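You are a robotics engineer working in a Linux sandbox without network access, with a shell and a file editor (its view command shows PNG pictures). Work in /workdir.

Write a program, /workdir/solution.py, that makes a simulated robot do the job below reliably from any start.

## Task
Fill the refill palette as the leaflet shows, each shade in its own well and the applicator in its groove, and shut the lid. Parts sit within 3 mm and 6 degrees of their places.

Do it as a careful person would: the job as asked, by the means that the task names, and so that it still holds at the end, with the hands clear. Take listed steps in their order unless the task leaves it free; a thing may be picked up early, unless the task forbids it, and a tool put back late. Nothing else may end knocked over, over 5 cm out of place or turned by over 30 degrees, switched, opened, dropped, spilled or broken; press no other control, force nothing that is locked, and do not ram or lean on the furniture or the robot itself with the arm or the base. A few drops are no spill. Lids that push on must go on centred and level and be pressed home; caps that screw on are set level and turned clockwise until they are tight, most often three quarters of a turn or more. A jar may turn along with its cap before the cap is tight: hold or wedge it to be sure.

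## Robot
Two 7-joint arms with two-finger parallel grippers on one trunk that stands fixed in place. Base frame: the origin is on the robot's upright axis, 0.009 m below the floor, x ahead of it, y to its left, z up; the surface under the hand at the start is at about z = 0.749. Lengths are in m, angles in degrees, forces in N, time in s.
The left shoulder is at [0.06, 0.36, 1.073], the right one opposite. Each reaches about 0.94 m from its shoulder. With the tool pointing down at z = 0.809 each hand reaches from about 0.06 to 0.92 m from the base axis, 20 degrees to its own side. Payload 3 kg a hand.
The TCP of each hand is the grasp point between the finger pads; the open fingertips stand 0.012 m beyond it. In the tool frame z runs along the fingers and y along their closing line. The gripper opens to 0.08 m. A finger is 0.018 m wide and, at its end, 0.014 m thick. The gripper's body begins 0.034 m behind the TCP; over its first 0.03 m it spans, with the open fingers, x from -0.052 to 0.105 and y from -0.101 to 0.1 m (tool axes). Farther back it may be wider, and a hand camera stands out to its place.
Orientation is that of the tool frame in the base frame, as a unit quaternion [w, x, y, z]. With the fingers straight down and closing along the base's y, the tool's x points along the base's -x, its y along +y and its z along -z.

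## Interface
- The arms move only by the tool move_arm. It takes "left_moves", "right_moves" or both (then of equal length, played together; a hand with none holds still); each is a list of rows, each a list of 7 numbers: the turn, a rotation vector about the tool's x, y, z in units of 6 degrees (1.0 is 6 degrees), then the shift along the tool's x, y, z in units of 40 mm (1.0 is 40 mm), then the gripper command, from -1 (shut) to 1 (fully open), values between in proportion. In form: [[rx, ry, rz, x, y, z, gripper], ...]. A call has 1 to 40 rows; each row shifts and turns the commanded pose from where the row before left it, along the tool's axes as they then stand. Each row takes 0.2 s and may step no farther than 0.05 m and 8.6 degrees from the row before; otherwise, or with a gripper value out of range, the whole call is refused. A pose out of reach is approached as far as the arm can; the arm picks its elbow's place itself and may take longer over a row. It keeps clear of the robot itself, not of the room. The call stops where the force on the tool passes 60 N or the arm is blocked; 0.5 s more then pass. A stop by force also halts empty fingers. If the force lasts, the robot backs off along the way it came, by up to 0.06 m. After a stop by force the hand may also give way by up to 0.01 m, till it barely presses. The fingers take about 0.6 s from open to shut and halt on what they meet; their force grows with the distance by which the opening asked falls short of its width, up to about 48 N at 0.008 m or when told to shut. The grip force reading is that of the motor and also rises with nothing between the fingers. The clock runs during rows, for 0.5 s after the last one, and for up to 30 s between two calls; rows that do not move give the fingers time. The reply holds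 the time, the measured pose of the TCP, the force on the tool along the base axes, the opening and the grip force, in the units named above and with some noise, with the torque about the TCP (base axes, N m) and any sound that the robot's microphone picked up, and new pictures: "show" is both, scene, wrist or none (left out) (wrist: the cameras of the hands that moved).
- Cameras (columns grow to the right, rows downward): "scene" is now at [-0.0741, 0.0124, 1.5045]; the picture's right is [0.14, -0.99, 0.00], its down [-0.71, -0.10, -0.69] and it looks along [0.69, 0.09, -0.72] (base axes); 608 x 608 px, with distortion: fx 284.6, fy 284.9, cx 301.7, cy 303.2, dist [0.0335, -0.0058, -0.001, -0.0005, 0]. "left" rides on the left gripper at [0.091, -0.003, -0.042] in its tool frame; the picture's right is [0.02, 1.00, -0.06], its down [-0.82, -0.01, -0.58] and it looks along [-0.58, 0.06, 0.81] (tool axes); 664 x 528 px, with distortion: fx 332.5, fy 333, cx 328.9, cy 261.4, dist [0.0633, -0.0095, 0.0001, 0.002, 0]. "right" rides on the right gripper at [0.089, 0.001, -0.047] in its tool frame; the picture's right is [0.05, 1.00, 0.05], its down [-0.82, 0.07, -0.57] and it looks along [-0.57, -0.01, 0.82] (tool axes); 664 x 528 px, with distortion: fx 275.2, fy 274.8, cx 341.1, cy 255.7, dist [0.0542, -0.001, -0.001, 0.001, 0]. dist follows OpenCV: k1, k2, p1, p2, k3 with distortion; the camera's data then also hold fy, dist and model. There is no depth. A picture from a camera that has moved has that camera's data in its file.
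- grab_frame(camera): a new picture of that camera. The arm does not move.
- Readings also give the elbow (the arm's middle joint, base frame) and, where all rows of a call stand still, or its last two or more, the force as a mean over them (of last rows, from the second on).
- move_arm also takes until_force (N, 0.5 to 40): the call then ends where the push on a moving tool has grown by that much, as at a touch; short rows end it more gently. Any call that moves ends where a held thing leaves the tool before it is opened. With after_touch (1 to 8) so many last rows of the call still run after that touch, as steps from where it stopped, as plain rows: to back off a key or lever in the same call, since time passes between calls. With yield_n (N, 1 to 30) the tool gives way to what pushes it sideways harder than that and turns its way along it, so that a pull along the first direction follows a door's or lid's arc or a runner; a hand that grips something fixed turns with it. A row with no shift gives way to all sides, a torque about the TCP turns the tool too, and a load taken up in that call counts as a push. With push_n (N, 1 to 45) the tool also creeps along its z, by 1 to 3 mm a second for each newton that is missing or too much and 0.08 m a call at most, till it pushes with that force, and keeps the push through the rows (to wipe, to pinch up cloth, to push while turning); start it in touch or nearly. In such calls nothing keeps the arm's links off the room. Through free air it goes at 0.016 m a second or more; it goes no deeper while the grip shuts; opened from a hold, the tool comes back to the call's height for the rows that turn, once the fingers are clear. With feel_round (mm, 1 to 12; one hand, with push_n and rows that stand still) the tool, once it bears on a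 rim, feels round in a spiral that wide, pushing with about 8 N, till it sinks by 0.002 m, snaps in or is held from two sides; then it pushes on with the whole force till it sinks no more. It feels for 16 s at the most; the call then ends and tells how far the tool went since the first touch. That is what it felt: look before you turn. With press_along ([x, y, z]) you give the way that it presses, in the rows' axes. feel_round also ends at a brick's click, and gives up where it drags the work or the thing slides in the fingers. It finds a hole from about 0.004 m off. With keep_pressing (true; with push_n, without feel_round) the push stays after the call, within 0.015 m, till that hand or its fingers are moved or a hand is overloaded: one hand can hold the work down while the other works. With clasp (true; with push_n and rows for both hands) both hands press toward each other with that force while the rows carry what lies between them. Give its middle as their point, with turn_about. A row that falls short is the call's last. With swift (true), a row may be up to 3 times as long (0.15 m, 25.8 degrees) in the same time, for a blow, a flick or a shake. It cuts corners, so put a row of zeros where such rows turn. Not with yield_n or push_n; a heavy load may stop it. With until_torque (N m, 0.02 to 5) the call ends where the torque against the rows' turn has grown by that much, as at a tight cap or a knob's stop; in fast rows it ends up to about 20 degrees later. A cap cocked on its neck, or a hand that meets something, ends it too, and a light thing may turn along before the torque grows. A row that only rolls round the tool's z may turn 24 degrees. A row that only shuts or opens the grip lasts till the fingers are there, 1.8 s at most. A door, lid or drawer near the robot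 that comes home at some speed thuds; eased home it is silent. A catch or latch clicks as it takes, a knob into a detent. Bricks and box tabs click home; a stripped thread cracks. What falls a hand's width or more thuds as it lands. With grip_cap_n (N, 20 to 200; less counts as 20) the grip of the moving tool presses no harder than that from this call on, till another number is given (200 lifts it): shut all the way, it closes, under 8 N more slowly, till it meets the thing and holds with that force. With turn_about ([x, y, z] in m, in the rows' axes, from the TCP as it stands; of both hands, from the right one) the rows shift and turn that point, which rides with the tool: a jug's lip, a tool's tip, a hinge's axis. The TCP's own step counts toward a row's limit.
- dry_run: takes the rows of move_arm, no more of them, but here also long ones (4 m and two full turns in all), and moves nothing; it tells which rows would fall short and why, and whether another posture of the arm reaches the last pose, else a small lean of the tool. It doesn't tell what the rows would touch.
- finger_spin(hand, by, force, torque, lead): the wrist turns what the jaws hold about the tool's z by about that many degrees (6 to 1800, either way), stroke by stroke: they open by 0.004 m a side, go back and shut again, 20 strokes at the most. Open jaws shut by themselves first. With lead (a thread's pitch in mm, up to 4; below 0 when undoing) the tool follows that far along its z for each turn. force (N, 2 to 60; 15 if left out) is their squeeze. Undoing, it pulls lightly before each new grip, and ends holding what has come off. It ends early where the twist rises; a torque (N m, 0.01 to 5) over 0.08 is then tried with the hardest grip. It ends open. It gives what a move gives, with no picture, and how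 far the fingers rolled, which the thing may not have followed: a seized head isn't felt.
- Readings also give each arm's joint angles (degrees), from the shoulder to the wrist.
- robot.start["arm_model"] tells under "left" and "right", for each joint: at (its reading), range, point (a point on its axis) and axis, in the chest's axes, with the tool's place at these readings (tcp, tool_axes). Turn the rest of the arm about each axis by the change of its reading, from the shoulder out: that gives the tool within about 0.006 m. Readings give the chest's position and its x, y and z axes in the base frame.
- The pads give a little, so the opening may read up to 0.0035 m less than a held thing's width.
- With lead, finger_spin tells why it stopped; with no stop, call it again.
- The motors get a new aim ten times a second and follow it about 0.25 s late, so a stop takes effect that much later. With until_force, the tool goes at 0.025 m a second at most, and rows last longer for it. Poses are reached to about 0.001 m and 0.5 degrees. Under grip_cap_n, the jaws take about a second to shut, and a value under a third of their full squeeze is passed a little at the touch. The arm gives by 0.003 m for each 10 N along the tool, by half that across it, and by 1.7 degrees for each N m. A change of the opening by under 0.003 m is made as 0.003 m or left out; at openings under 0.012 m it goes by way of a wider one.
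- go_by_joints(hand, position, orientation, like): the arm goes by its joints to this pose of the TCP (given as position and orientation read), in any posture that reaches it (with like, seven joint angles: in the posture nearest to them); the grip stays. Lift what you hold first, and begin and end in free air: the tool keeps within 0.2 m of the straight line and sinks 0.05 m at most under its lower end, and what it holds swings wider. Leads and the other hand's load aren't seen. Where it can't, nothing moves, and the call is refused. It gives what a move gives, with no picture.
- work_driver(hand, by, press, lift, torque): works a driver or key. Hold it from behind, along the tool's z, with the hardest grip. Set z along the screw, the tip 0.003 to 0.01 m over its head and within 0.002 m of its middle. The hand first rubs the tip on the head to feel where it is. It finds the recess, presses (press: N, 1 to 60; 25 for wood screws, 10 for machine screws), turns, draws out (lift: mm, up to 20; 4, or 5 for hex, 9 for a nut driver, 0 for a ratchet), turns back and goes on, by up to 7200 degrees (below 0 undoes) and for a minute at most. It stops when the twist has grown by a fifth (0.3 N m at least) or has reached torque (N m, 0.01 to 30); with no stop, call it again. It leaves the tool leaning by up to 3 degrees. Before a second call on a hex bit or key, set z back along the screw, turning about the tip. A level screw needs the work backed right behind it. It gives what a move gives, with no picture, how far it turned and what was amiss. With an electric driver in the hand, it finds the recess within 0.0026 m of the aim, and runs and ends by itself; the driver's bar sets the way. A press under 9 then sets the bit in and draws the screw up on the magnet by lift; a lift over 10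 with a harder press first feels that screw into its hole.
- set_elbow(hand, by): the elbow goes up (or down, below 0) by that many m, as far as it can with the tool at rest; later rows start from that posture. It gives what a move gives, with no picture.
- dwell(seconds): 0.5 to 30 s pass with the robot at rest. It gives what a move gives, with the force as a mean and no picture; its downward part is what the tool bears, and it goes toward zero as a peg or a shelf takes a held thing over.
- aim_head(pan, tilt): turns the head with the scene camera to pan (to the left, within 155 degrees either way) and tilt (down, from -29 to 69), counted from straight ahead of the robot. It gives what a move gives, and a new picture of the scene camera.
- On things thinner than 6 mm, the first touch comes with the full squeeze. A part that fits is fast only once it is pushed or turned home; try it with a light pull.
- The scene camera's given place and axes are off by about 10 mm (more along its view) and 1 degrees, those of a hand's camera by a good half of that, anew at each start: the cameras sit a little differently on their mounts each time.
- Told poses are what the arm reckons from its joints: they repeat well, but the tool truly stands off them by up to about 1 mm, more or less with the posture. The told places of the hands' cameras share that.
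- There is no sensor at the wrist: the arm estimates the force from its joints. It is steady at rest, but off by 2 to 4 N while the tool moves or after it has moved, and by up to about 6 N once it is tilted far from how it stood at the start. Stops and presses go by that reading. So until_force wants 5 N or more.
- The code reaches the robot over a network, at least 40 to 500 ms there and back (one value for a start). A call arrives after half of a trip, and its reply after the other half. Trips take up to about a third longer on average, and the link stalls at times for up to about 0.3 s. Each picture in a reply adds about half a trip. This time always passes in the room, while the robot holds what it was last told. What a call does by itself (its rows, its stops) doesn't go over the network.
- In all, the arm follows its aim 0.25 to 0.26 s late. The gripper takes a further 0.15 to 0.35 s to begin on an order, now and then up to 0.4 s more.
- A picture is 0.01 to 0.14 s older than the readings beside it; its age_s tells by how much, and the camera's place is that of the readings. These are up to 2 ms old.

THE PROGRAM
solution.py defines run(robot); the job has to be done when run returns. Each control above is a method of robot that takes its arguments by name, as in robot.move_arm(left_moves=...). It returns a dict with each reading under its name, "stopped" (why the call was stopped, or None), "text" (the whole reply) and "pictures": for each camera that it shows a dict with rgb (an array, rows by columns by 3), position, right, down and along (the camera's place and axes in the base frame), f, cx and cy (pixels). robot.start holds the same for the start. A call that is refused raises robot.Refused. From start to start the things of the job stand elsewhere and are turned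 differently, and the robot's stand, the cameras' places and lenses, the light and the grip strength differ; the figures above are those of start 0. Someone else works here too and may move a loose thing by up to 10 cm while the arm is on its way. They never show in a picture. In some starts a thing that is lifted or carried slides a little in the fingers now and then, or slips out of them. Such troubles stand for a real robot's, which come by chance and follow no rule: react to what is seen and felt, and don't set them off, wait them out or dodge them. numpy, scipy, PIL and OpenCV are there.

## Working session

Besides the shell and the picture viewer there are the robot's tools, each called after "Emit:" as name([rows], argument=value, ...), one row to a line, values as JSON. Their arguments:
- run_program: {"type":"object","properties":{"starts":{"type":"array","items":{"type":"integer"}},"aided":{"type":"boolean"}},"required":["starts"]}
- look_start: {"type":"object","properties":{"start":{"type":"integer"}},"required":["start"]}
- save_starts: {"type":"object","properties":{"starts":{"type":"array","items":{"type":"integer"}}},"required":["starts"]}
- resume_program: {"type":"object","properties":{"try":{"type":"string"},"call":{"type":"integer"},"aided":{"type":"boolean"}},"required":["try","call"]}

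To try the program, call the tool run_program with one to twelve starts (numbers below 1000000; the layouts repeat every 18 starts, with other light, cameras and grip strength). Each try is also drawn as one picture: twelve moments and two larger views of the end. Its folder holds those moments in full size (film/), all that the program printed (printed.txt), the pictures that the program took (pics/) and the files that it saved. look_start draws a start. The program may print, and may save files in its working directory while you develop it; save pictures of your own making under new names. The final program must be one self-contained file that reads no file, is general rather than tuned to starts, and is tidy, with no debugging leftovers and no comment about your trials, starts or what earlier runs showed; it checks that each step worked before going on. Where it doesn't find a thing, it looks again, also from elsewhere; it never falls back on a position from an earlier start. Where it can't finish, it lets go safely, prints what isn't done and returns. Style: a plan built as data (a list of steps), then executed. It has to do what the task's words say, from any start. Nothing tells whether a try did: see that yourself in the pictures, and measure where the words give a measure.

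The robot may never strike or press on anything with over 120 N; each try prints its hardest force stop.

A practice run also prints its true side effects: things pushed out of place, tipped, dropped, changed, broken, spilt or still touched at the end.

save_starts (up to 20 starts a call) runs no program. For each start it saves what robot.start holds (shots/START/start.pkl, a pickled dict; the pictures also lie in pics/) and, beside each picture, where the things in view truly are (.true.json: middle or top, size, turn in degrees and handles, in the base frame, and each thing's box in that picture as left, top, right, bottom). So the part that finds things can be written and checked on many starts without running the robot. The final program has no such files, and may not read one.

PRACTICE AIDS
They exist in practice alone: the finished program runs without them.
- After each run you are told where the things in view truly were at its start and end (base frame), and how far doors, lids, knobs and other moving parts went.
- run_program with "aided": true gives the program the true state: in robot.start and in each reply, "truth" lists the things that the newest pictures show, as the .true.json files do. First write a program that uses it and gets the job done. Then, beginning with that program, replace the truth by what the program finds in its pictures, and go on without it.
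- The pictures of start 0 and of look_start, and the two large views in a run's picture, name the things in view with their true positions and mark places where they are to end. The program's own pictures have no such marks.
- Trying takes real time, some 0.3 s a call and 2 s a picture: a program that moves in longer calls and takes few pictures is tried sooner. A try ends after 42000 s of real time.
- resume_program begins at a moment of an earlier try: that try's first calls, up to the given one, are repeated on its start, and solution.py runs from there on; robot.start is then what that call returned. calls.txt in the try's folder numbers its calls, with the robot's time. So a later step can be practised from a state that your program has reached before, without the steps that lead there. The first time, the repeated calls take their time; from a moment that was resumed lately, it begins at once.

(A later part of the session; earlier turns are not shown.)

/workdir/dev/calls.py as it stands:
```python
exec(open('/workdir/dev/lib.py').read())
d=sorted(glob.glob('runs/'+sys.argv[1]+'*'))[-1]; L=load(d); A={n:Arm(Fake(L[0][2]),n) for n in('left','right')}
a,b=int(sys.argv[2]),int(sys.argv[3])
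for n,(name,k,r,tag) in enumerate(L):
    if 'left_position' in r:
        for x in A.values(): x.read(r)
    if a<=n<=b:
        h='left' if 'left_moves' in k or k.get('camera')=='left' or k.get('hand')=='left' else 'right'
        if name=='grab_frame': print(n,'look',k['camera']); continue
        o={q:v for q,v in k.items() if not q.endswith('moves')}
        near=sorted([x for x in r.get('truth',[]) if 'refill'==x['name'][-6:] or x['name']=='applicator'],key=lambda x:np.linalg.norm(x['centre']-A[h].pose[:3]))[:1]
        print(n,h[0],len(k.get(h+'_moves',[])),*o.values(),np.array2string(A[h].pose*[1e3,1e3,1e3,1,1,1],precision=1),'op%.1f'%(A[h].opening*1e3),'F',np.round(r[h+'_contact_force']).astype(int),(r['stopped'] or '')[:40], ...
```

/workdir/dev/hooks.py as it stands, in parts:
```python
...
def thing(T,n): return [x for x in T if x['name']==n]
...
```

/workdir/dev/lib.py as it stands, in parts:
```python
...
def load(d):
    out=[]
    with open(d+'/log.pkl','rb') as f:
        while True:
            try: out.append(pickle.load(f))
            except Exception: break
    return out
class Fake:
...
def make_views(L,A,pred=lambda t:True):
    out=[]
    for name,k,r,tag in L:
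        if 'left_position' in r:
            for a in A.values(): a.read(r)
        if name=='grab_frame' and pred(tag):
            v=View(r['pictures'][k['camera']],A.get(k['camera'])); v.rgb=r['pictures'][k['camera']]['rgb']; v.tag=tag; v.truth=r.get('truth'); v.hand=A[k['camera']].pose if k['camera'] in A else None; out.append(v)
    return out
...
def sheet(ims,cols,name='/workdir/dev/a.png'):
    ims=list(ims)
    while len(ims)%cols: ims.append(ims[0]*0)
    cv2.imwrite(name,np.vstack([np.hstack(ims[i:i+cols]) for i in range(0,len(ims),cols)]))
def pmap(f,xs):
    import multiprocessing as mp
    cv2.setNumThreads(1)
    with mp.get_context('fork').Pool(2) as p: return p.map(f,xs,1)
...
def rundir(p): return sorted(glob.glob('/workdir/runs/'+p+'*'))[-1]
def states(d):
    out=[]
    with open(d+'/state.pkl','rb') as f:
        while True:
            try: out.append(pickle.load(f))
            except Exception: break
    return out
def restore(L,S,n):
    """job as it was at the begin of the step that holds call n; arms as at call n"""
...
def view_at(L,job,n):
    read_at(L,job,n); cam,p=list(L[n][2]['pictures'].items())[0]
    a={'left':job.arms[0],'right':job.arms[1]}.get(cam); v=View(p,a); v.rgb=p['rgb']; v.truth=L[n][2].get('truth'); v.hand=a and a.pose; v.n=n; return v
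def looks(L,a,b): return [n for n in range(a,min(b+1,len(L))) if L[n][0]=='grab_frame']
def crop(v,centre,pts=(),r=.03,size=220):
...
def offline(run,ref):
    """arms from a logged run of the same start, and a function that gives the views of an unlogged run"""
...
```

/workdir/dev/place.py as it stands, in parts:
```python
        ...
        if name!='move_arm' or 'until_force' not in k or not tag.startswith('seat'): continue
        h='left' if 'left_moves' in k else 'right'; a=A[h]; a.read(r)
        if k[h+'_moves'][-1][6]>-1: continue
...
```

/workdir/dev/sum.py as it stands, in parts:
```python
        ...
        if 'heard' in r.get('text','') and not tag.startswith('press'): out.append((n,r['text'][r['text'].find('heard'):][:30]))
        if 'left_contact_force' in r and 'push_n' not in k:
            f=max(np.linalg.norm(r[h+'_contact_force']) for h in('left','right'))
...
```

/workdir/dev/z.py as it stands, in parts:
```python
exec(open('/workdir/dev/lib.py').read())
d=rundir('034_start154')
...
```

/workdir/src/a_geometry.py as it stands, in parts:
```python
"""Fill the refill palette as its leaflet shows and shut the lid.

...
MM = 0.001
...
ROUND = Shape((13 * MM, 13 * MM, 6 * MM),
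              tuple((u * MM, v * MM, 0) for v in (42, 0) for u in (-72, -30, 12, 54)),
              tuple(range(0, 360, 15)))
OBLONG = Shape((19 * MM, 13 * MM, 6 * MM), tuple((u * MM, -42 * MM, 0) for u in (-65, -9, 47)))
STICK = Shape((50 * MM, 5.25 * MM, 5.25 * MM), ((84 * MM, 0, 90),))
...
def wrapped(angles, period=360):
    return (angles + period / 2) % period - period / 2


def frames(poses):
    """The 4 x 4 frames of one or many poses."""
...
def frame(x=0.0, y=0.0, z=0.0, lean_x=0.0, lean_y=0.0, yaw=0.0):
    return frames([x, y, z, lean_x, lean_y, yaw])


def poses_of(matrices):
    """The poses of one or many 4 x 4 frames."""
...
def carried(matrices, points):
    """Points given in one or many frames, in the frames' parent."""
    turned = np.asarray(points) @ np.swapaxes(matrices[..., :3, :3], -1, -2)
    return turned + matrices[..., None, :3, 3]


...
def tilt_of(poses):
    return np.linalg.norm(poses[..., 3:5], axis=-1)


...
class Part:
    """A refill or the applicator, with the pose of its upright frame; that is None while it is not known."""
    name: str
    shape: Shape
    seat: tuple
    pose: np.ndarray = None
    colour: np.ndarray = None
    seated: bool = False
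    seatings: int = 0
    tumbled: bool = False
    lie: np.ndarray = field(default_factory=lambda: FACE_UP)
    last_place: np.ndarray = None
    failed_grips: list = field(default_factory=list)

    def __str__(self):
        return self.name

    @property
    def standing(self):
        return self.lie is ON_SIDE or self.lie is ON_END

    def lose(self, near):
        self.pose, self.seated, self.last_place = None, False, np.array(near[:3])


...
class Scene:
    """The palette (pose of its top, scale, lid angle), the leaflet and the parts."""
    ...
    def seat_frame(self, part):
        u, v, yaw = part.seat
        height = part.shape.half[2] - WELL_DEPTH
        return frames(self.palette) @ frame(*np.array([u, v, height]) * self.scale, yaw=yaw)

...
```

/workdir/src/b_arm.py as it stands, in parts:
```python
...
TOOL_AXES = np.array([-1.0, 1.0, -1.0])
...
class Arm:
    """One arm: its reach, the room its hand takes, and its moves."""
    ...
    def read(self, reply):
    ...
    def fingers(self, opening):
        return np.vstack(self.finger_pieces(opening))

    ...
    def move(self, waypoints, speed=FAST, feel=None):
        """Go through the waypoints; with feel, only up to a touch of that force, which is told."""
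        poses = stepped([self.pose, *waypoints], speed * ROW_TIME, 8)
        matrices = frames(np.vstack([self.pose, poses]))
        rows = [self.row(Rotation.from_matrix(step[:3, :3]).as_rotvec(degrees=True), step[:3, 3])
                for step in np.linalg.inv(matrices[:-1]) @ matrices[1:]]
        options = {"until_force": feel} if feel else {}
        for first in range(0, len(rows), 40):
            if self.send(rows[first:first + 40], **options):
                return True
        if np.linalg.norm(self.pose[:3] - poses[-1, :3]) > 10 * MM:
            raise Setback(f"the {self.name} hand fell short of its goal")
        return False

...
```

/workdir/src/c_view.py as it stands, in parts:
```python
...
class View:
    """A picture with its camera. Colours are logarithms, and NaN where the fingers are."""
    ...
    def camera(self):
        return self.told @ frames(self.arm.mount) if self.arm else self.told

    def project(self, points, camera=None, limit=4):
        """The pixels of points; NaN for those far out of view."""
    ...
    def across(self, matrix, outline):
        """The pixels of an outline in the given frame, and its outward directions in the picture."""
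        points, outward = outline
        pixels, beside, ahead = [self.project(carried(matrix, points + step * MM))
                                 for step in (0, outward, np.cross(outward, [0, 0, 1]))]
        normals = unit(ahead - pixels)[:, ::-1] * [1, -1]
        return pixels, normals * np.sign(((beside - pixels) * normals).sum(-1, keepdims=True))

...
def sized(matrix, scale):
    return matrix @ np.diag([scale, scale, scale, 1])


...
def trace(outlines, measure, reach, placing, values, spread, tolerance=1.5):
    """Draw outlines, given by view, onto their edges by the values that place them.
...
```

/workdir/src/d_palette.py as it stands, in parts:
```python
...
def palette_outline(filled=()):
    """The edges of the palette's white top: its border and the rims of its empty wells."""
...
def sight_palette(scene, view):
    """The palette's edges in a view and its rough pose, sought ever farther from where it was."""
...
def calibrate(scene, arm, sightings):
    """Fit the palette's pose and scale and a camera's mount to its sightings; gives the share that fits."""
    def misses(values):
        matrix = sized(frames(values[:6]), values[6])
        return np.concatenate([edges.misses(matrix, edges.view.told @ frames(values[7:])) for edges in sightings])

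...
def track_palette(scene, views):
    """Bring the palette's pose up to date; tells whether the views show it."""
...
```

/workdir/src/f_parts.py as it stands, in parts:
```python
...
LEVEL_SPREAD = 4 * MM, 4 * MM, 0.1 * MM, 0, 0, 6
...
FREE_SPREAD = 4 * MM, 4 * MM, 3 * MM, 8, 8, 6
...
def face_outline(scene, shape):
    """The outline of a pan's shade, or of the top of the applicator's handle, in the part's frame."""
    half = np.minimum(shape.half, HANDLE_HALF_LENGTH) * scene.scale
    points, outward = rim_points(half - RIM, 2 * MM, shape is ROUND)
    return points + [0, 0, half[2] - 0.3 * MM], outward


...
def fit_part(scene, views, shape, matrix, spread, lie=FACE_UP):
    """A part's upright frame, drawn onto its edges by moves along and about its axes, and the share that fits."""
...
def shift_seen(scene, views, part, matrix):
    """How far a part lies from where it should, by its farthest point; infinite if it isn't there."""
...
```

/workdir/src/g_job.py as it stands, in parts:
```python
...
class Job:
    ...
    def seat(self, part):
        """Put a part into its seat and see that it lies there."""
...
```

```bash
cd /workdir && cat > dev/t40.py <<'E'
exec(open('/workdir/dev/lib.py').read())
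def one(d):
    L=load(d); S=states(d); rows=[]
    A={n:Arm(Fake(L[0][2]),n) for n in('left','right')}
    for i,s in enumerate(S):
        if not s['step'].startswith('seat '): continue
        a,b=s['n']+1,(S[i+1]['n'] if i+1<len(S) else len(L)-1)
        feels=[n for n in range(a,b+1) if 'until_force' in L[n][1]]
        if len(feels)<2: continue
        n=feels[1]; h='left' if 'left_moves' in L[n][1] else 'right'
        idx=[p['name'] for p in s['parts']].index(s['step'][5:]); sh=([ROUND]*8+[OBLONG]*3+[STICK])[idx]; seat=s['parts'][idx]['seat']
        r=L[n-1][2]; T=r.get('truth') or []
        P=thing(T,'refill palette')
        if not P or 'left_position' not in r: continue
        A[h].read(r); hand=A[h].pose
        near=min([x for x in T if x['name'].endswith('refill') or x['name']=='applicator'],key=lambda x:np.linalg.norm(x['centre']-hand[:3]))
        if np.linalg.norm(near['centre']-hand[:3])>.035: continue
        sf=frame(*P[0]['centre'],yaw=P[0]['yaw'])@frame(*np.multiply(seat[:2],s['scene']['scale']))
        e=(np.array(near['centre'])-sf[:3,3])@frame(yaw=hand[5])[:3,:3]*1e3
        A[h].read(L[n][2])
        rows.append((d[-12:],h[0],idx,n,e[0],e[1],tilt_of(hand),bool(L[n][2]['stopped']),L[n][2][h+'_contact_force'][2]-r[h+'_contact_force'][2]))
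    return rows
ds=[d for p in('025','029','031','035') for d in sorted(glob.glob('runs/%s*'%p)) if os.path.exists(d+'/state.pkl')]
R=pmap(one,ds); pickle.dump(R,open('data/place_err.pkl','wb'))
for rows in R:
    for h in 'lr':
        q=[r for r in rows if r[1]==h]
        if q: print(q[0][0],h,' '.join('%s%.1f/%.1f%s'%('S' if r[2]==11 else 'O' if r[2]>7 else '',r[4],r[5],'*' if r[7] else '') for r in q))
al=np.array([r[4:6] for rows in R for r in rows]); print(al.mean(0),al.std(0))
print(load(ds[-1])[0][2]['truth'][:2])
E
python dev/t40.py
```

```text
025_start102 l -0.9/-0.5 -0.4/0.0 -0.9/-0.5 1.0/-0.3 O0.7/1.0 O1.4/0.6
025_start102 r 0.1/-0.1 0.5/2.1 -0.5/1.0 0.7/-1.9 O-0.8/0.1 S-0.7/0.8
025_start106 l 1.4/-1.3 O0.9/-0.2
025_start106 r -1.5/0.3 -1.2/1.8 -0.4/0.1* 0.1/-0.2 -1.0/1.9 0.7/-0.1 -0.5/0.1 O1.9/0.6
025_start108 l -0.5/0.4 -1.0/-0.6 -0.2/1.1 -0.3/-0.0 O0.9/-0.2 O2.8/-0.1
025_start108 r -0.0/-1.3 -0.4/2.0 0.6/0.7 -0.3/0.6 O0.7/-0.9 O2.2/-1.0* S1.5/-1.1
025_start109 l 0.3/-0.8 0.1/0.2 1.5/0.5 0.5/0.6 O-0.1/-2.1 O-0.0/0.2 O0.1/-0.5
025_start109 r 0.4/0.9 -1.4/1.4 -0.2/-0.3 -0.4/0.2 S-0.0/-1.0
029_start109 l -0.9/-1.0 -1.5/-0.8 -1.0/0.7 0.8/-0.3 0.1/-2.0 -0.2/-0.4 -0.5/-0.8 O-0.9/-1.3 O-0.8/1.2 O-0.9/-1.8
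029_start109 r 0.4/-1.6 S-0.5/-1.2
031_start110 l 0.6/-0.2 0.4/-1.2 -1.0/-0.7 O-0.7/1.1 O1.0/-0.6
031_start110 r 1.5/-1.3 -0.7/1.0 -0.9/-0.1 -0.7/-1.2 -0.7/0.3 O1.1/0.2 S0.4/1.8
031_start111 l -0.5/0.8 1.0/-0.1 -0.9/0.0 -0.2/0.4 0.3/-1.2 -1.9/0.6 -0.4/-0.2 O-0.6/-1.0 O-0.3/-0.3
031_start111 r 0.3/0.8 O1.7/1.0 S-0.4/0.8
031_start112 l -1.6/-0.5 0.4/-0.4 -0.8/-0.5 -0.1/0.4 0.4/0.0 O1.2/-0.1 O0.4/0.5
031_start112 r -0.7/-0.4 1.0/-0.1 -1.0/0.6 O0.9/-0.1 S-0.5/-0.1
031_start113 l 0.0/-0.1 0.2/1.0 -2.2/-1.7 -0.3/-1.1 0.1/0.7 -0.6/-0.0 O-0.4/-1.4 O0.3/0.6
031_start113 r -0.5/0.9 0.0/1.4 O0.6/0.8 S-1.0/1.2
031_start114 l -0.2/-1.5 -0.6/0.0 0.1/0.4 -0.9/1.0 -0.3/0.6 O-0.2/-0.4 O-0.8/-0.2
031_start114 r -0.4/-0.8 -0.6/-0.9 -0.8/0.6 O-1.0/-0.8 S-1.2/-0.5
031_start115 l -0.5/1.0 -1.1/-1.9 0.7/-1.1 -0.7/-1.6 -1.0/-0.3 -0.9/-1.6 -0.3/0.8 O-0.8/-0.9* O-1.2/-0.2
031_start115 r -0.0/0.3* O0.6/-0.4* S-0.9/-0.9
031_start116 l -0.0/0.1 -0.0/0.1 -0.4/0.1 0.2/-0.7 O0.2/-0.1
031_start116 r 0.2/-0.1* -0.4/-1.1 -1.2/-0.6 -0.3/-0.6 O0.7/-0.7* O2.3/-1.0 S0.3/-0.2
031_start117 l -1.3/0.2 0.7/-0.1 -1.2/0.8 -0.0/-0.4 O-1.0/0.6 O-0.7/-0.8
031_start117 r -0.8/0.8 -0.9/-0.3 0.3/-1.0 -1.2/-0.9 O-1.5/0.6 S0.2/-0.2
031_start120 l 0.1/-0.4 0.4/0.6 0.4/1.2 -0.5/-0.4 O-1.0/0.0 O1.9/-0.1*
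031_start120 r 0.1/-0.1 -0.2/-0.7* 0.2/0.3 -0.4/0.1 O-0.0/-0.5 S-0.1/0.6*
031_start124 l 0.2/-0.7 O0.3/-0.5
031_start124 r -0.3/0.9 -0.9/0.8 1.1/0.8 -0.3/1.0 -0.8/0.1 -0.2/0.7 -0.2/1.0 O-0.7/-1.1* O0.8/-0.1 S0.8/0.1
035_start154 l -0.2/0.3 -0.5/-1.1 -0.1/-1.0 O0.2/-0.5 O1.1/0.0
035_start154 r 0.5/-0.5 2.0/0.5* 0.0/1.1* 0.1/-0.2 -0.6/1.1 O0.5/-1.6* S0.3/0.5
[-0.0987 -0.0808] [0.8285 0.8458]
[{'name': 'refill palette', 'centre': [0.644, -0.031, 0.754], 'size': [0.193, 0.131, 0.012], 'yaw': -70.0, 'tilt': 0, 'foot_top_z': [0.748, 0.76]}, {'name': 'eyeshadow refill', 'centre': [0.572, -0.232, 0.758], 'size': [0.025, 0.025, 0.012], 'yaw': 5.0, 'tilt': 19, 'foot_top_z': [0.748, 0.767]}]
```

```bash
cd /workdir && ls runs/034_start154/pics/*.png | head -24 | xargs -n1 basename | sed 's/.png//' | tr '\n' ' '; echo; grep -h -A12 "STEP seat applicator" runs/0{25,29,31,35}*/trace.txt | grep inseat; cat > dev/t41.py <<'E'
exec(open('/workdir/dev/lib.py').read())
d=rundir('035_start154'); L=load(d); S=states(d)
s=[x for x in S if x['step']=='seat applicator'][0]
job=restore(L,S,s['n']+1); print(job.scene.palette,job.scene.scale,[a.mount*[1e3,1e3,1e3,1,1,1] for a in job.arms])
pickle.dump((s,L[0][2]),open('data/s154.pkl','wb'))
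E
python dev/t41.py
```

```text
000_left 000_right 000_scene 005_left 011_right 015_scene 019_left 022_left 024_left 027_left 030_left 033_left 037_left 044_right 046_right 049_right 051_right 054_right 057_right 060_right 062_right 065_right 071_left 074_left 
  619 inseat True 1.00 [-0.7 -0.2  0.3  0.  -1.7 -0.2] true [-0.2 -0.6  0.4 -0.3 -0. ]
  567 inseat True 0.99 [ 0.5 -0.1  1.3  0.   1.9 -0.1] true [-0.1 -0.4 -0.1  0.6 -0. ]
  425 inseat True 0.99 [ 0.4 -0.1 -0.   0.   1.2 -0. ] true [-0.9 -0.6 -0.3 -1.  -0. ]
  541 inseat True 0.96 [-0.8 -0.1  0.1  0.   1.   0.1] true [-2.3 -0.3 -0.8 -0.1 -0. ]
  450 inseat True 0.98 [-0.9 -0.1 -0.2  0.   1.4  0.1] true [-2.1 -0.4  0.1  1.1 -0. ]
  573 inseat True 0.99 [ 0.4 -0.  -0.5  0.   1.7  0.1] true [ 0.2  0.2 -0.5  1.  -0. ]
  468 inseat True 0.99 [ 0.3 -0.1  0.8  0.   1.6  0.1] true [ 1.1 -1.   0.1  0.1 -0. ]
  447 inseat True 0.91 [-0.   0.   0.4  0.   1.  -0. ] true [-0.3  0.1  0.4  0.3 -0. ]
  432 inseat True 0.98 [-0.8 -0.  -0.6  0.   1.3 -0. ] true [-1.8  0.6  0.2 -0.6 -0. ]
  434 inseat True 0.99 [-1.1  0.1  0.7  0.   1.8  0. ] true [-1.1 -1.   0.3  0.4 -0. ]
  441 inseat True 0.99 [ 0.3  0.1  0.2  0.  -1.6  0.2] true [-1.7  0.3  0.1 -0.8 -0. ]
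  445 inseat True 0.99 [ 0.2 -0.  -0.7  0.   1.6  0. ] true [-0.8  0.   0.7 -0.4 -0. ]
  559 inseat True 0.98 [-0.3 -0.1  0.5  0.   1.5  0.1] true [-0.5 -0.1  0.9  0.4 -0. ]
  504 inseat True 0.99 [-0.9 -0.   0.3  0.   1.9 -0.2] true [-1.8  0.8  0.4 -0.7 -0. ]
  439 inseat True 0.98 [-0.4 -0.2  1.2  0.   1.6 -0. ] true [-0.1  0.3  0.4 -0.7 -0. ]
[  0.6456  -0.0327   0.7594   0.       0.     289.6465] 0.9699954151286108 [array([-7.9538, -6.5702,  8.8463, -0.5128,  0.1628, -0.0557]), array([  1.1971,   9.8052, -20.4999,  -0.0181,  -0.6343,   0.1131])]
```

```bash
cd /workdir && cat > dev/t42.py <<'E'
exec(open('/workdir/dev/lib.py').read())
d=rundir('035_start154'); L=load(d); S=states(d)
s=[x for x in S if x['step']=='seat applicator'][0]
job=restore(L,S,s['n']+1); sc=job.scene
A,V=offline('034_start154','035_start154'); arm=A['right']; arm.white=job.arms[1].white
sc0=Scene(sc.palette.copy(),sc.scale,True)
sg=[]
for ns in (44,46,49),(51,54):
    sg+=[sight_palette(sc0,V(n))[0] for n in ns]; print(calibrate(sc0,arm,sg),arm.mount*[1e3,1e3,1e3,1,1,1],sc0.scale)
def tcp_err(m0,m1):
    return (np.linalg.inv(arm.camera@frames(m0)@np.linalg.inv(arm.camera@frames(m1)))@[0,0,-.012,1]-[0,0,-.012,1])*1e3
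print('tcp diff',tcp_err(arm.mount,job.arms[1].mount))
p=sc.parts[-1]; ims=[]
for ns in (533,535,537),(620,622,624),(626,628),(630,632,634):
    vs=[V(n) for n in ns]; print(track_palette(sc,vs),sc.palette*[1e3,1e3,1e3,1,1,1]); seat=sc.seat_frame(p)
    f,sh=fit_part(sc,vs,STICK,seat,FREE_SPREAD); print(ns,sh,poses_of(np.linalg.inv(seat)@f)*[1e3,1e3,1e3,1,1,1],shift_seen(sc,vs,p,seat)*1e3)
for n in 524,613:
    f=glob.glob(rundir('034_start154')+'/pics/%03d_*.png'%n)[0]
    v=V(n); print(n,track_palette(sc,[v]),sc.palette*[1e3,1e3,1e3,1,1,1],arm.pose*[1e3,1e3,1e3,1,1,1])
    hand=frames(arm.pose); print('seat in hand',poses_of(np.linalg.inv(hand)@sc.seat_frame(p))*[1e3,1e3,1e3,1,1,1])
    held=hand@frame(-.021*sc.scale,0,-.0098)
    f,sh=fit_part(sc,[v],STICK,held,LEVEL_SPREAD); print('held',sh,poses_of(np.linalg.inv(hand)@f)*[1e3,1e3,1e3,1,1,1])
    ol=palette_outline([q.seat for q in sc.parts if q.seated])[0]
    ims.append(crop(v,held[:3,3],[carried(sized(frames(sc.palette),sc.scale),ol),carried(held,face_outline(sc,STICK)[0]),carried(hand,arm.fingers(.0095))],r=.04,size=640))
sheet(ims,2)
E
python dev/t42.py
```

```text
1.0 [  2.4367  10.4565 -20.1381   0.1117  -0.9522   0.5628] 0.968291143223095
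0.9978173881411422 [  1.508    8.7848 -21.1151  -0.2144  -0.6954   0.279 ] 0.9717270854371124
tcp diff [ 0.9382 -0.0584 -0.1933  0.    ]
True [645.2265 -34.784  759.3738   0.       0.     290.7321]
(533, 535, 537) 0.9734848484848485 [-1.4065 -0.5071  2.3809  0.      1.7305  0.2861] 1.4532752089754493
True [642.7592 -32.4627 759.3738   0.       0.     291.241 ]
(620, 622, 624) 0.9545454545454546 [-0.986  -0.3584  1.6413  0.      1.053   0.0919] 1.0695971861457605
True [643.1207 -32.6483 759.3738   0.       0.     291.295 ]
(626, 628) 1.0 [-1.0499 -0.1458  1.7675  0.      2.5326 -0.8305] 0.7052424644191836
True [642.8595 -32.3711 759.3738   0.       0.     291.5074]
(630, 632, 634) 0.9166666666666666 [-1.6519 -0.2079  3.2525  0.      1.1443 -0.1474] 2.326953036491198
524 True [645.4858 -35.7789 759.3738   0.       0.     289.9849] [ 693.6188 -105.513   790.7047    0.2273   -0.3321   21.0099]
seat in hand [-21.6075   0.8365 -31.9129  -0.0931   0.3915  -1.025 ]
held 0.9772727272727273 [-20.2604  -0.039   -9.8769   0.      -0.       0.071 ]
613 True [643.329  -33.5371 759.3738   0.       0.     290.1354] [ 692.8389 -102.9439  790.3114    0.0534   -0.2699   21.0724]
seat in hand [-22.726    1.1238 -31.557    0.0472   0.2711  -0.937 ]
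held 0.9772727272727273 [-20.539   -0.1452  -9.8817   0.       0.       0.4787]
```

View /workdir/dev/a.png

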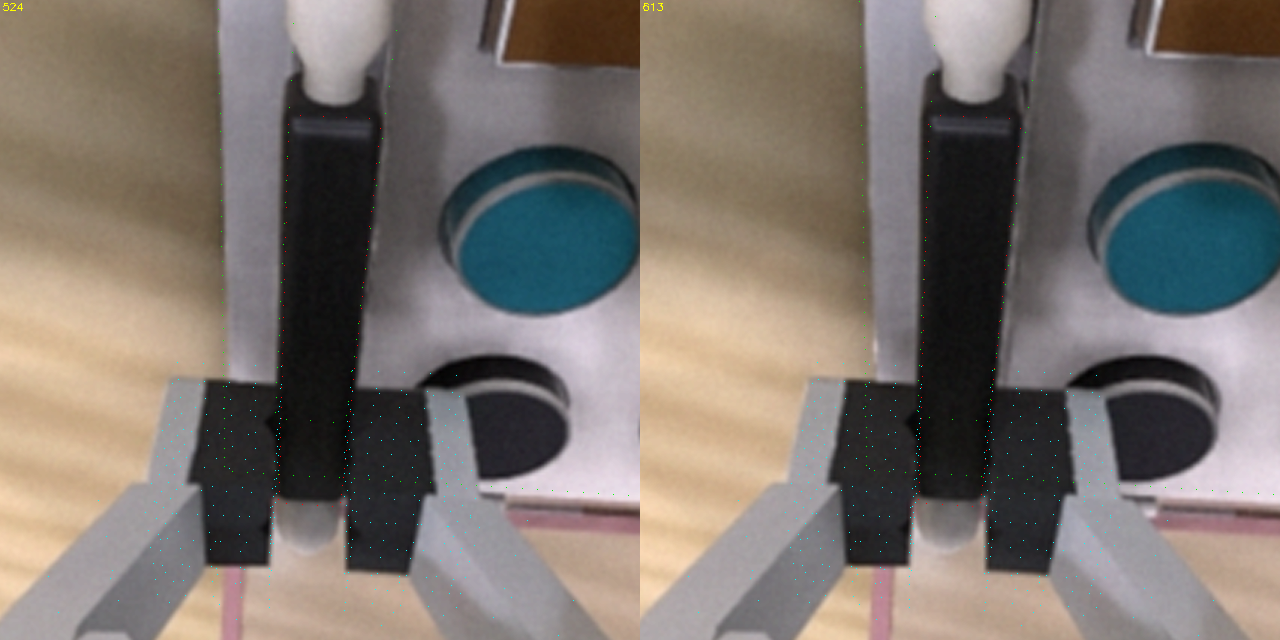

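```bash
cd /workdir && cat > dev/t43.py <<'E'
exec(open('/workdir/dev/t42.py').read().split("p=sc.parts[-1]")[0])
K=np.array([1e3,1e3,1e3,1,1,1]); p=sc.parts[-1]; ims=[]
for before,n in ((503,505,507),524),((579,581,583),None),((597,599,601),613):
    print(before,track_palette(sc,[V(m) for m in before]),sc.palette*K); base=sc.palette.copy()
    for m in before:
        sc.palette=base.copy(); print('   ',m,track_palette(sc,[V(m)]),(sc.palette-base)*K)
    if not n: continue
    v=V(n); hand=frames(arm.pose)
    import json
    f=glob.glob(rundir('034_start154')+'/pics/%03d_*.png'%n)[0]; pic=json.load(open(f[:-3]+'json')); pic['rgb']=v.rgb; arm.opening=.0095; v=View(pic,arm); v.rgb=pic['rgb']
    for seated in False,True:
        p.seated=seated; sc.palette=base.copy(); track_palette(sc,[v]); print(n,seated,'seat in hand',poses_of(np.linalg.inv(hand)@sc.seat_frame(p))*K)
        ol=palette_outline([q.seat for q in sc.parts if q.seated])
        val,sh,(e,)=trace({v:ol},drop_in_light,3*MM,lambda t:sized(frames(t),sc.scale),base,[5*MM,5*MM,0,0,0,3],tolerance=2.5)
        if n==524:
            im=cv2.resize(cv2.convertScaleAbs(v.rgb[...,::-1],alpha=1.5),None,fx=2,fy=2,interpolation=cv2.INTER_CUBIC)
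            for q,m in zip(e.pixels,e.misses(sized(frames(val),sc.scale))): cv2.circle(im,tuple(np.rint(q*2+.5).astype(int)),2,(0,255,0) if abs(m)<1 else (0,255,255) if abs(m)<2.5 else (0,0,255),-1)
            ims.append(im[100:800,580:])
    p.seated=False; sc.palette=base.copy()
sheet(ims,2)
E
python dev/t43.py
```

```text
1.0 [  2.4367  10.4565 -20.1381   0.1117  -0.9522   0.5628] 0.968291143223095
0.9978173881411422 [  1.508    8.7848 -21.1151  -0.2144  -0.6954   0.279 ] 0.9717270854371124
tcp diff [ 0.9382 -0.0584 -0.1933  0.    ]
(503, 505, 507) True [645.4414 -35.6901 759.3738   0.       0.     290.7889]
    503 True [ 0.8071 -0.1478  0.      0.      0.     -0.1327]
    505 True [ 0.1616 -0.6843  0.      0.      0.      0.0344]
    507 True [-0.4969  0.519   0.      0.      0.      0.1025]
524 False seat in hand [-21.6283   0.7551 -31.9126  -0.0931   0.3915  -1.172 ]
524 True seat in hand [-21.679    0.7702 -31.9123  -0.0931   0.3915  -1.2402]
(579, 581, 583) True [642.8553 -33.6728 759.3738   0.       0.     291.3954]
    579 True [-0.0045 -0.1662  0.      0.      0.     -0.0207]
    581 True [ 0.5024 -0.0787  0.      0.      0.     -0.138 ]
    583 True [-0.2879  0.2296  0.      0.      0.     -0.0251]
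(597, 599, 601) True [643.5002 -31.7461 759.3738   0.       0.     291.276 ]
    597 True [0.2956 0.704  0.     0.     0.     0.0543]
    599 True [-0.2554 -0.4232  0.      0.      0.     -0.029 ]
    601 True [-0.154   0.3689  0.      0.      0.      0.0294]
613 False seat in hand [-22.5515   0.8702 -31.558    0.0472   0.2711  -1.2586]
613 True seat in hand [-22.5158   1.6524 -31.5576   0.0472   0.2711  -1.0356]
```

View /workdir/dev/a.png

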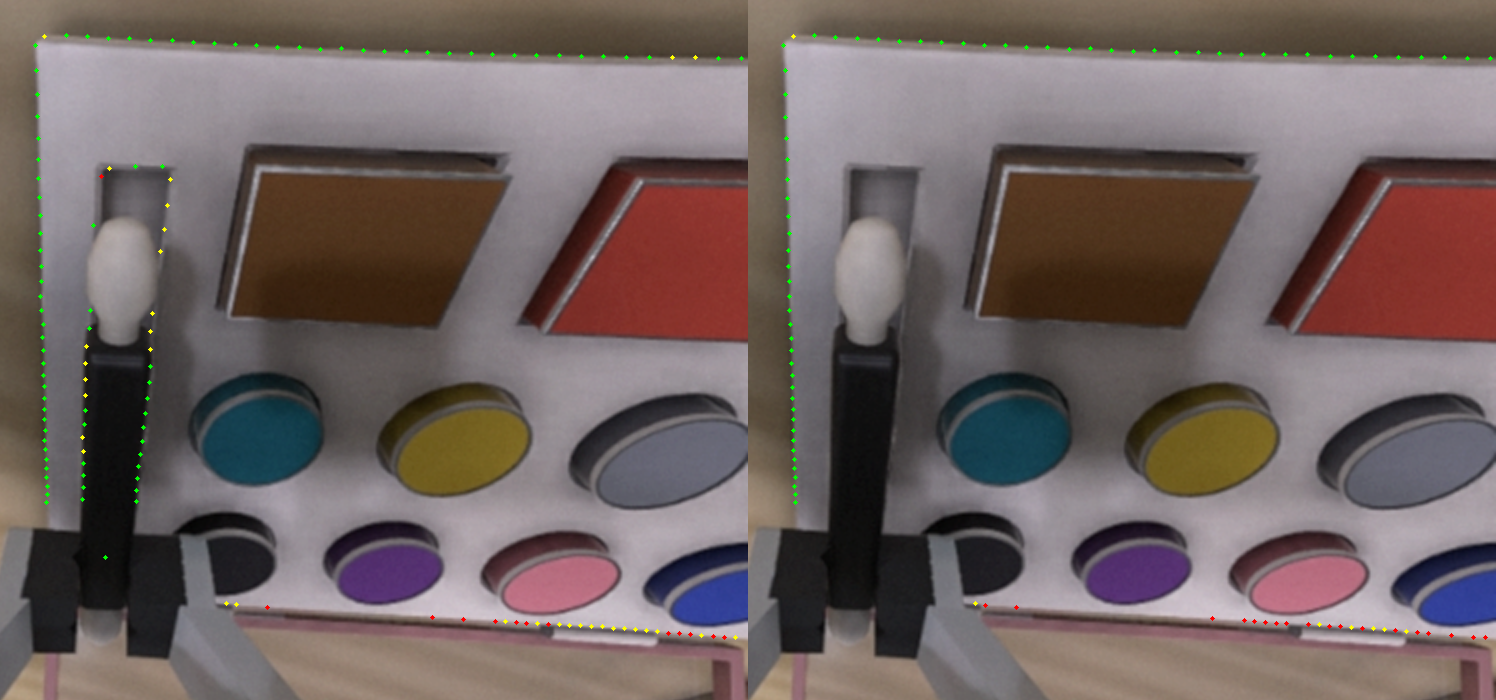

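```bash
cd /workdir && cat > dev/t44.py <<'E'
exec(open('/workdir/dev/lib.py').read())
def one(d):
    L=load(d); S=states(d); rows=[]
    for i,s in enumerate(S):
        if not s['step'].startswith('seat '): continue
        a,b=s['n']+1,(S[i+1]['n'] if i+1<len(S) else len(L)-1)
        feels=[n for n in range(a,b+1) if 'until_force' in L[n][1]]
        if len(feels)<2: continue
        ls=looks(L,feels[0],feels[1])
        if len(ls)!=1: continue
        n=ls[0]; job=restore(L,S,n); v=view_at(L,job,n); sc=job.scene; hand=v.hand
        idx=[p.name for p in sc.parts].index(s['step'][5:]); T=v.truth; P=thing(T,'refill palette')
        if not P: continue
        near=min([x for x in T if x['name'].endswith('refill') or x['name']=='applicator'],key=lambda x:np.linalg.norm(x['centre']-hand[:3]))
        if np.linalg.norm(near['centre']-hand[:3])>.035: continue
        read=[x[2] for x in L[:n+1] if 'left_position' in x[2]][-1]
        rows.append(dict(d=d,n=n,idx=idx,s=s,start=L[0][2],read=read,pic=L[n],P=P[0],near=near))
    return rows
ds=[d for p in('021','022','023','025','029','031','035') for d in sorted(glob.glob('runs/%s*'%p)) if os.path.exists(d+'/state.pkl')]
R=sum(pmap(one,ds),[]); pickle.dump(R,open('data/hover.pkl','wb')); print(len(R))
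E
python dev/t44.py
cat > dev/t45.py <<'E'
exec(open('/workdir/dev/lib.py').read())
R=pickle.load(open('data/hover.pkl','rb'))
def case(r):
    L=[('start',{},r['start'],''),('move_arm',{},r['read'],''),r['pic']]; job=restore(L,[dict(r['s'],n=0)],2); v=view_at(L,job,2)
    return job,job.scene,v,job.scene.parts[r['idx']]
def err(r,sc,v,p):
    tp=frame(*r['P']['centre'],yaw=r['P']['yaw'])@frame(*np.multiply(p.seat[:2],sc.scale)); Rm=frame(yaw=v.hand[5])[:3,:3]
    est=sc.seat_frame(p)[:3,3]
    return [((est-tp[:3,3])@Rm)[0]*1e3,((est-tp[:3,3])@Rm)[1]*1e3,((est-v.hand[:3]-tp[:3,3]+r['near']['centre'])@Rm)[1]*1e3,wrapped(sc.palette[5]-r['P']['yaw'])]
def tr(sc,v,ol,spread=[5*MM,5*MM,0,0,0,3]):
    return trace({v:ol},drop_in_light,3*MM,lambda t:sized(frames(t),sc.scale),sc.palette,spread,tolerance=2.5)
def thin(sc,v,ol,lim):
    m=sized(frames(sc.palette),sc.scale); px,nr=v.across(m,ol)
    strip=((v.project(carried(m,ol[0]-[0,0,.012]))-px)*nr).sum(1)
    keep=~((ol[0][:,2]==0)&(strip>.7)&(strip<lim)); return ol[0][keep],ol[1][keep]
def one(i):
    r=R[i]; job,sc,v,p=case(r); base=sc.palette.copy(); out=[err(r,sc,v,p)]
    seated=[q.seat for q in sc.parts if q.seated]
    full,own=palette_outline(seated),palette_outline(seated+[p.seat]*(p.shape is STICK))
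    for ol,sp in (full,3),(own,3),(thin(sc,v,own,8),3),(thin(sc,v,own,99),3),(own,0),(thin(sc,v,own,8),0):
        sc.palette=base.copy(); sc.palette=tr(sc,v,ol,[5*MM,5*MM,0,0,0,sp])[0]; out.append(err(r,sc,v,p))
    return out
if __name__=='__main__':
    E=np.array(pmap(one,range(len(R)))); idx=np.array([r['idx'] for r in R]); ok=np.abs(E[:,0,:2]).max(1)<4
    for nm,m in('round',idx<8),('obl',(idx>7)&(idx<11)),('stick',idx==11):
        print(nm,(m&ok).sum()); print(np.hstack([np.sqrt((E[m&ok]**2).mean(0)),np.sqrt(((E-E[:,:1])[m&ok]**2).mean(0))[:,[0,1,3]]]).round(2))
E
python dev/t45.py
```

```text
340
round 230
[[0.74 0.81 0.77 0.37 0.   0.   0.  ]
 [0.76 0.89 0.87 0.47 0.67 0.7  0.35]
 [0.76 0.89 0.87 0.47 0.67 0.7  0.35]
 [0.78 0.88 0.87 0.48 0.67 0.71 0.36]
 [0.83 0.89 0.88 0.48 0.71 0.72 0.37]
 [0.76 0.87 0.84 0.37 0.66 0.65 0.  ]
 [0.78 0.86 0.84 0.37 0.67 0.66 0.  ]]
obl 84
[[0.76 0.78 0.98 0.39 0.   0.   0.  ]
 [0.93 0.79 0.89 0.41 0.87 0.86 0.3 ]
 [0.93 0.79 0.89 0.41 0.87 0.86 0.3 ]
 [0.93 0.8  0.89 0.41 0.87 0.86 0.31]
 [1.36 0.78 0.88 0.7  1.24 0.87 0.65]
 [0.95 0.8  0.91 0.39 0.84 0.84 0.  ]
 [0.94 0.8  0.91 0.39 0.84 0.84 0.  ]]
stick 25
[[0.81 0.65 0.68 0.35 0.   0.   0.  ]
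 [1.36 0.71 0.62 0.4  1.13 0.49 0.25]
 [1.41 0.67 0.59 0.39 1.19 0.41 0.22]
 [1.7  0.67 0.59 0.38 1.43 0.41 0.22]
 [2.25 0.67 0.6  0.41 2.06 0.37 0.29]
 [1.83 0.7  0.65 0.35 1.68 0.43 0.  ]
 [2.08 0.7  0.65 0.35 1.89 0.43 0.  ]]
```

```bash
cd /workdir && cat > dev/t46.py <<'E'
exec(open('/workdir/dev/lib.py').read())
K=np.array([1e3,1e3,1e3,1,1,1])
def evalu(sc,vs,p):
    track_palette(sc,vs); seat=sc.seat_frame(p); out=[]
    for k in 0,1:
        if k:
            for v in vs:
                seen=replace(sc)
                if track_palette(seen,[v]): v.told=frames(sc.palette)@np.linalg.inv(frames(seen.palette))@v.told
        f,sh=fit_part(sc,vs,p.shape,seat,FREE_SPREAD); out.append(np.r_[sh,(poses_of(np.linalg.inv(seat)@f)*K)[[0,1,2,4]]])
    return np.hstack(out)
def one(d):
    L=load(d); S=states(d); rows=[]
    for i,s in enumerate(S[:-1]):
        if s['step']!='seat applicator': continue
        a,b=s['n']+1,S[i+1]['n']
        feels=[n for n in range(a,b+1) if 'until_force' in L[n][1]]
        if len(feels)<2: continue
        ls=looks(L,feels[1],b)
        if len(ls)!=3: continue
        job=restore(L,S,ls[0]); rows.append((d[5:],evalu(job.scene,[view_at(L,job,n) for n in ls],job.scene.parts[-1])))
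    return rows
if __name__=='__main__':
    ds=[d for p in('021','022','023','025','029','031','035') for d in sorted(glob.glob('runs/%s*'%p)) if os.path.exists(d+'/state.pkl')]
    R=sum(pmap(one,ds),[]); E=np.array([r[1] for r in R]); print(E.mean(0).round(2),E.std(0).round(2)); print(np.sort(E[:,3]).round(1)); print(np.sort(E[:,8]).round(1))
    exec(open('/workdir/dev/t42.py').read().split("p=sc.parts[-1]")[0])
    for ns in (533,535,537),(540,542,544),(559,561,563),(579,581,583),(620,622,624),(626,628),(630,632,634): print(ns,evalu(sc,[V(n) for n in ns],sc.parts[-1]).round(1))
E
python dev/t46.py
```

```text
[ 0.97 -0.13 -0.06  0.18  1.12  0.98  0.04 -0.02 -0.24  1.03] [0.02 0.68 0.09 0.57 1.06 0.02 0.65 0.07 0.18 0.96]
[-1.  -0.7 -0.6 -0.6 -0.5 -0.3 -0.2 -0.2 -0.   0.   0.1  0.2  0.2  0.2  0.3  0.3  0.4  0.4  0.5  0.7  0.7  0.7  0.8  0.9  1.2  1.3]
[-0.9 -0.4 -0.4 -0.4 -0.4 -0.4 -0.3 -0.3 -0.3 -0.3 -0.3 -0.2 -0.2 -0.2 -0.2 -0.2 -0.2 -0.2 -0.2 -0.1 -0.  -0.  -0.  -0.   0.   0. ]
1.0 [  2.4367  10.4565 -20.1381   0.1117  -0.9522   0.5628] 0.968291143223095
0.9978173881411422 [  1.508    8.7848 -21.1151  -0.2144  -0.6954   0.279 ] 0.9717270854371124
tcp diff [ 0.9382 -0.0584 -0.1933  0.    ]
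(533, 535, 537) [ 1.  -1.4 -0.5  2.4  1.7  0.9 -1.2 -0.5  1.3  1.5]
(540, 542, 544) [ 1.  -0.9 -0.6  1.1  1.4  1.  -0.8 -0.5  0.8  1.5]
(559, 561, 563) [ 1.  -0.1  0.3  1.   1.   1.   0.3  0.2  0.3  1.1]
(579, 581, 583) [ 1.   0.6 -0.2  1.3  1.1  1.   0.6 -0.1  0.7  0.9]
(620, 622, 624) [ 1.  -1.  -0.4  1.7  0.8  1.  -0.8 -0.3  1.   1.2]
(626, 628) [ 1.  -1.  -0.1  1.8  2.5  1.  -0.6 -0.5  0.8  2.1]
(630, 632, 634) [ 0.9 -1.7 -0.2  3.2  1.2  0.8 -1.6 -0.3  1.6  0.2]
```

```bash
cd /workdir && cat dev/x2.py build.sh; grep -A8 "STEP seat applicator" runs/035_start154/trace.txt; python dev/calls.py 035_start154 424 434
```

```text
_run2=run
def run(robot):
    robot.start['pictures']={c:robot.grab_frame(camera=c)['pictures'][c] for c in('left','right')}
    _run2(robot)
#!/bin/sh
# build.sh [dev]
cd /workdir; python - "$@" <<'P'
import glob,sys
F=sorted(glob.glob('src/*.py'))+(['dev/hooks.py','dev/trace.py']+sys.argv[2:] if len(sys.argv)>1 else [])
open('solution.py','w').write('\n\n\n'.join(open(f).read().strip('\n') for f in F)+'\n')
P
python -c "import solution" && wc -l solution.py
  408 STEP seat applicator cpu 126
  414 measure [ 759.4 -300.2   11.6    0.     0.   111.1] 1.00 up [ 0.4 -0.2  0.4  0.1  0. ]
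  418 shift applicator 0.97 0.99 0.33
  424 took right 4.59 [  0.    0.  111.1] -0.58
  426 track True 0.79 [-0.4 -0.7 -0.6 -0.4]
  439 track True 1.00 [-0.4  0.4 -0.6 -0.3]
  439 inseat True 0.98 [-0.4 -0.2  1.2  0.   1.6 -0. ] true [-0.1  0.3  0.4 -0.7 -0. ]
  439 STEP check filling cpu 132
  443 track True 1.00 [-0.2  0.1 -0.6 -0.3]
424 r 2 [ 752.4 -281.2  783.     0.4    0.2  111. ] op9.6 F [-2  0 -1]  ([760, -299, 772], 0) 
425 r 12 [ 692.6 -102.9  790.1   -0.2   -0.    19.8] op9.6 F [-1 -1 -1]  ([674, -109, 780], 0) 
426 look right
427 r 1 [ 690.3 -102.2  782.2    0.2   -0.1   19.6] op9.6 F [0 0 0]  ([672, -108, 771], 0) 
428 r 1 [ 691.6 -103.   780.4   -0.2    0.1   19.6] op9.6 F [ 0  0 -1]  ([673, -109, 770], 0) 
429 r 1 [ 691.3 -101.8  781.5    0.3    0.1   19.6] op9.6 F [ 0  0 -1]  ([673, -108, 771], 0) 
430 r 5 6 [ 690.5 -102.2  772.1   -0.2    0.1   19.6] op9.6 F [-2  0  0]  ([672, -109, 762], 0) 
431 r 1 20 [ 690.5 -102.2  772.1   -0.2    0.1   19.6] op14.4 F [-1  0 -1]  ([672, -108, 759], 0) 
432 r 4 [ 690.6 -102.8  807.7   -0.2    0.1   19.6] op14.4 F [ 0  0 -1]  ([672, -108, 759], 0) 
433 r 1 20 [ 690.7 -102.8  807.8   -0.2    0.1   19.6] op0.0 F [ 0  0 -1]  ([672, -108, 759], 0) 
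434 r 2 [ 658.7 -110.2  839.2   -0.1   -0.4   19.7] op79.9 F [ 0  0 -1]  ([672, -108, 759], 0) 
```

```bash
cd /workdir && cat > dev/t47.py <<'E'
exec(open('/workdir/dev/lib.py').read())
K=np.array([1e3,1e3,1e3,1,1,1])
def play(m,rows):
    for r in rows:
        s=np.eye(4); s[:3,:3]=Rotation.from_rotvec(np.array(r[:3])*6*TOOL_AXES,degrees=True).as_matrix(); s[:3,3]=np.array(r[3:6])*.04*TOOL_AXES; m=m@s
    return m
if __name__=='__main__':
  L=load(rundir(sys.argv[1])); h=sys.argv[2]; a,b=map(int,sys.argv[3:5]); arm=Arm(Fake(L[0][2]),h); cmd=None
  for n,(name,k,r,tag) in enumerate(L):
    if h+'_position' not in r: continue
    before=frames(arm.pose); arm.read(r)
    if n<a or n>b: continue
    if h+'_moves' not in k: print(n,name,((arm.pose-poses_of(before))*K).round(2)); continue
    if cmd is None: cmd=before
    cmd=play(cmd,k[h+'_moves']); one=play(before,k[h+'_moves'])
    f=lambda m:np.array2string(wrapped((arm.pose-poses_of(m))*K,360),precision=1,floatmode='fixed',sign=' ')
    print(n,len(k[h+'_moves']),*[v for q,v in k.items() if 'moves' not in q],'move',((one-before)[:3,3]*1e3).round().astype(int),'err',f(one),'cum',f(cmd),'*'*bool(r['stopped']))
E
python dev/t47.py 035_start154 right 409 440
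```

```text
409 13 move [ 108 -290   -7] err [ 1.6  0.1  0.2 -0.1  0.1  0.4] cum [ 1.6  0.1  0.2 -0.1  0.1  0.4] 
411 4 move [-37  45  20] err [-0.1 -1.0 -0.3 -0.2 -0.3 -0.3] cum [ 1.1 -1.1 -0.0 -0.3 -0.2  0.2] 
413 8 move [32 10  0] err [-0.3  0.5 -0.3  0.2  0.2 -0.1] cum [ 0.8 -0.5 -0.2 -0.1 -0.1  0.1] 
415 1 20 move [0 0 0] err [ 0.0 -0.1 -0.1 -0.0  0.0  0.0] cum [ 0.8 -0.6 -0.3 -0.1 -0.1  0.1] 
416 4 move [ -7 -23 -49] err [ 0.3  0.7  0.3 -0.0  0.2 -0.3] cum [ 1.3  0.0  0.0 -0.1  0.1 -0.2] 
417 1 move [ 0 -1  0] err [ 0.0 -0.3 -0.1 -0.0 -0.3  0.4] cum [ 1.3 -0.2 -0.1 -0.2 -0.2  0.2] 
419 10 6 move [  0   0 -37] err [ 0.0 -0.4  0.6 -0.2  0.1 -0.0] cum [ 1.4 -0.7  0.6 -0.4 -0.0  0.2] 
420 1 move [0 0 1] err [-0.3  0.6  0.2  0.4  0.2 -0.0] cum [ 1.1 -0.1  0.8  0.0  0.1  0.2] 
421 1 move [ 0 -1  0] err [-0.4 -0.4 -0.9 -0.2 -0.4 -0.0] cum [ 0.8 -0.5 -0.1 -0.1 -0.3  0.1] 
422 1 move [0 0 1] err [ 0.0 -0.3  0.5 -0.2  0.1 -0.0] cum [ 0.8 -0.8  0.4 -0.3 -0.2  0.1] 
423 1 20 move [0 0 0] err [-0.1  0.0 -0.2 -0.0 -0.0  0.0] cum [ 0.7 -0.8  0.2 -0.3 -0.2  0.1] 
424 2 move [ 0  0 14] err [ 0.3  0.0 -0.3  0.4  0.2 -0.0] cum [ 1.0 -0.7 -0.1  0.1 -0.0  0.1] 
425 12 move [-60 179   7] err [ 0.4 -0.3 -0.1 -0.2 -0.0  0.2] cum [ 1.2 -1.0 -0.0 -0.2 -0.1  0.2] 
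427 1 move [-1  0 -9] err [-0.8  0.4  1.0  0.2 -0.1 -0.0] cum [ 0.4 -0.7  1.0  0.1 -0.2  0.2] 
428 1 move [ 1  0 -1] err [ 0.5 -0.4 -0.8 -0.2  0.1 -0.0] cum [ 0.9 -1.1  0.2 -0.2 -0.1  0.1] 
429 1 move [0 0 1] err [ 0.2  0.8  0.3  0.3  0.1 -0.0] cum [ 1.1 -0.3  0.5  0.2 -0.0  0.1] 
430 5 6 move [ 0 -1 -9] err [-0.6  0.4 -0.1 -0.2  0.1 -0.0] cum [ 0.5  0.1  0.5 -0.1  0.1  0.0] 
431 1 20 move [0 0 0] err [ 0.0  0.0  0.0 -0.0 -0.0  0.0] cum [ 0.5  0.1  0.5 -0.1  0.1  0.0] 
432 4 move [ 0  0 36] err [ 0.1 -0.6 -0.4 -0.0 -0.0  0.0] cum [ 0.6 -0.4  0.1 -0.1  0.1  0.0] 
433 1 20 move [0 0 0] err [ 0.1  0.0  0.1 -0.0 -0.0  0.0] cum [ 0.7 -0.4  0.2 -0.1  0.1  0.0] 
434 2 move [-32  -7  31] err [-0.2  0.0 -0.0 -0.1 -0.4  0.1] cum [ 0.5 -0.4  0.2 -0.1 -0.3  0.1] 
436 4 move [47 33 20] err [ 0.3  0.8 -0.2  0.0  0.3 -0.1] cum [ 0.6  0.5  0.1 -0.1  0.0  0.0] 
438 8 move [  7 -33   0] err [ 0.2 -0.2  0.1  0.1 -0.3  0.3] cum [ 0.8  0.3  0.2  0.1 -0.3  0.3] 
440 4 move [-55  27  51] err [ 0.3 -0.1 -0.4 -0.2  0.2 -0.4] cum [ 0.7 -0.1 -0.4 -0.1 -0.1 -0.2] 
```

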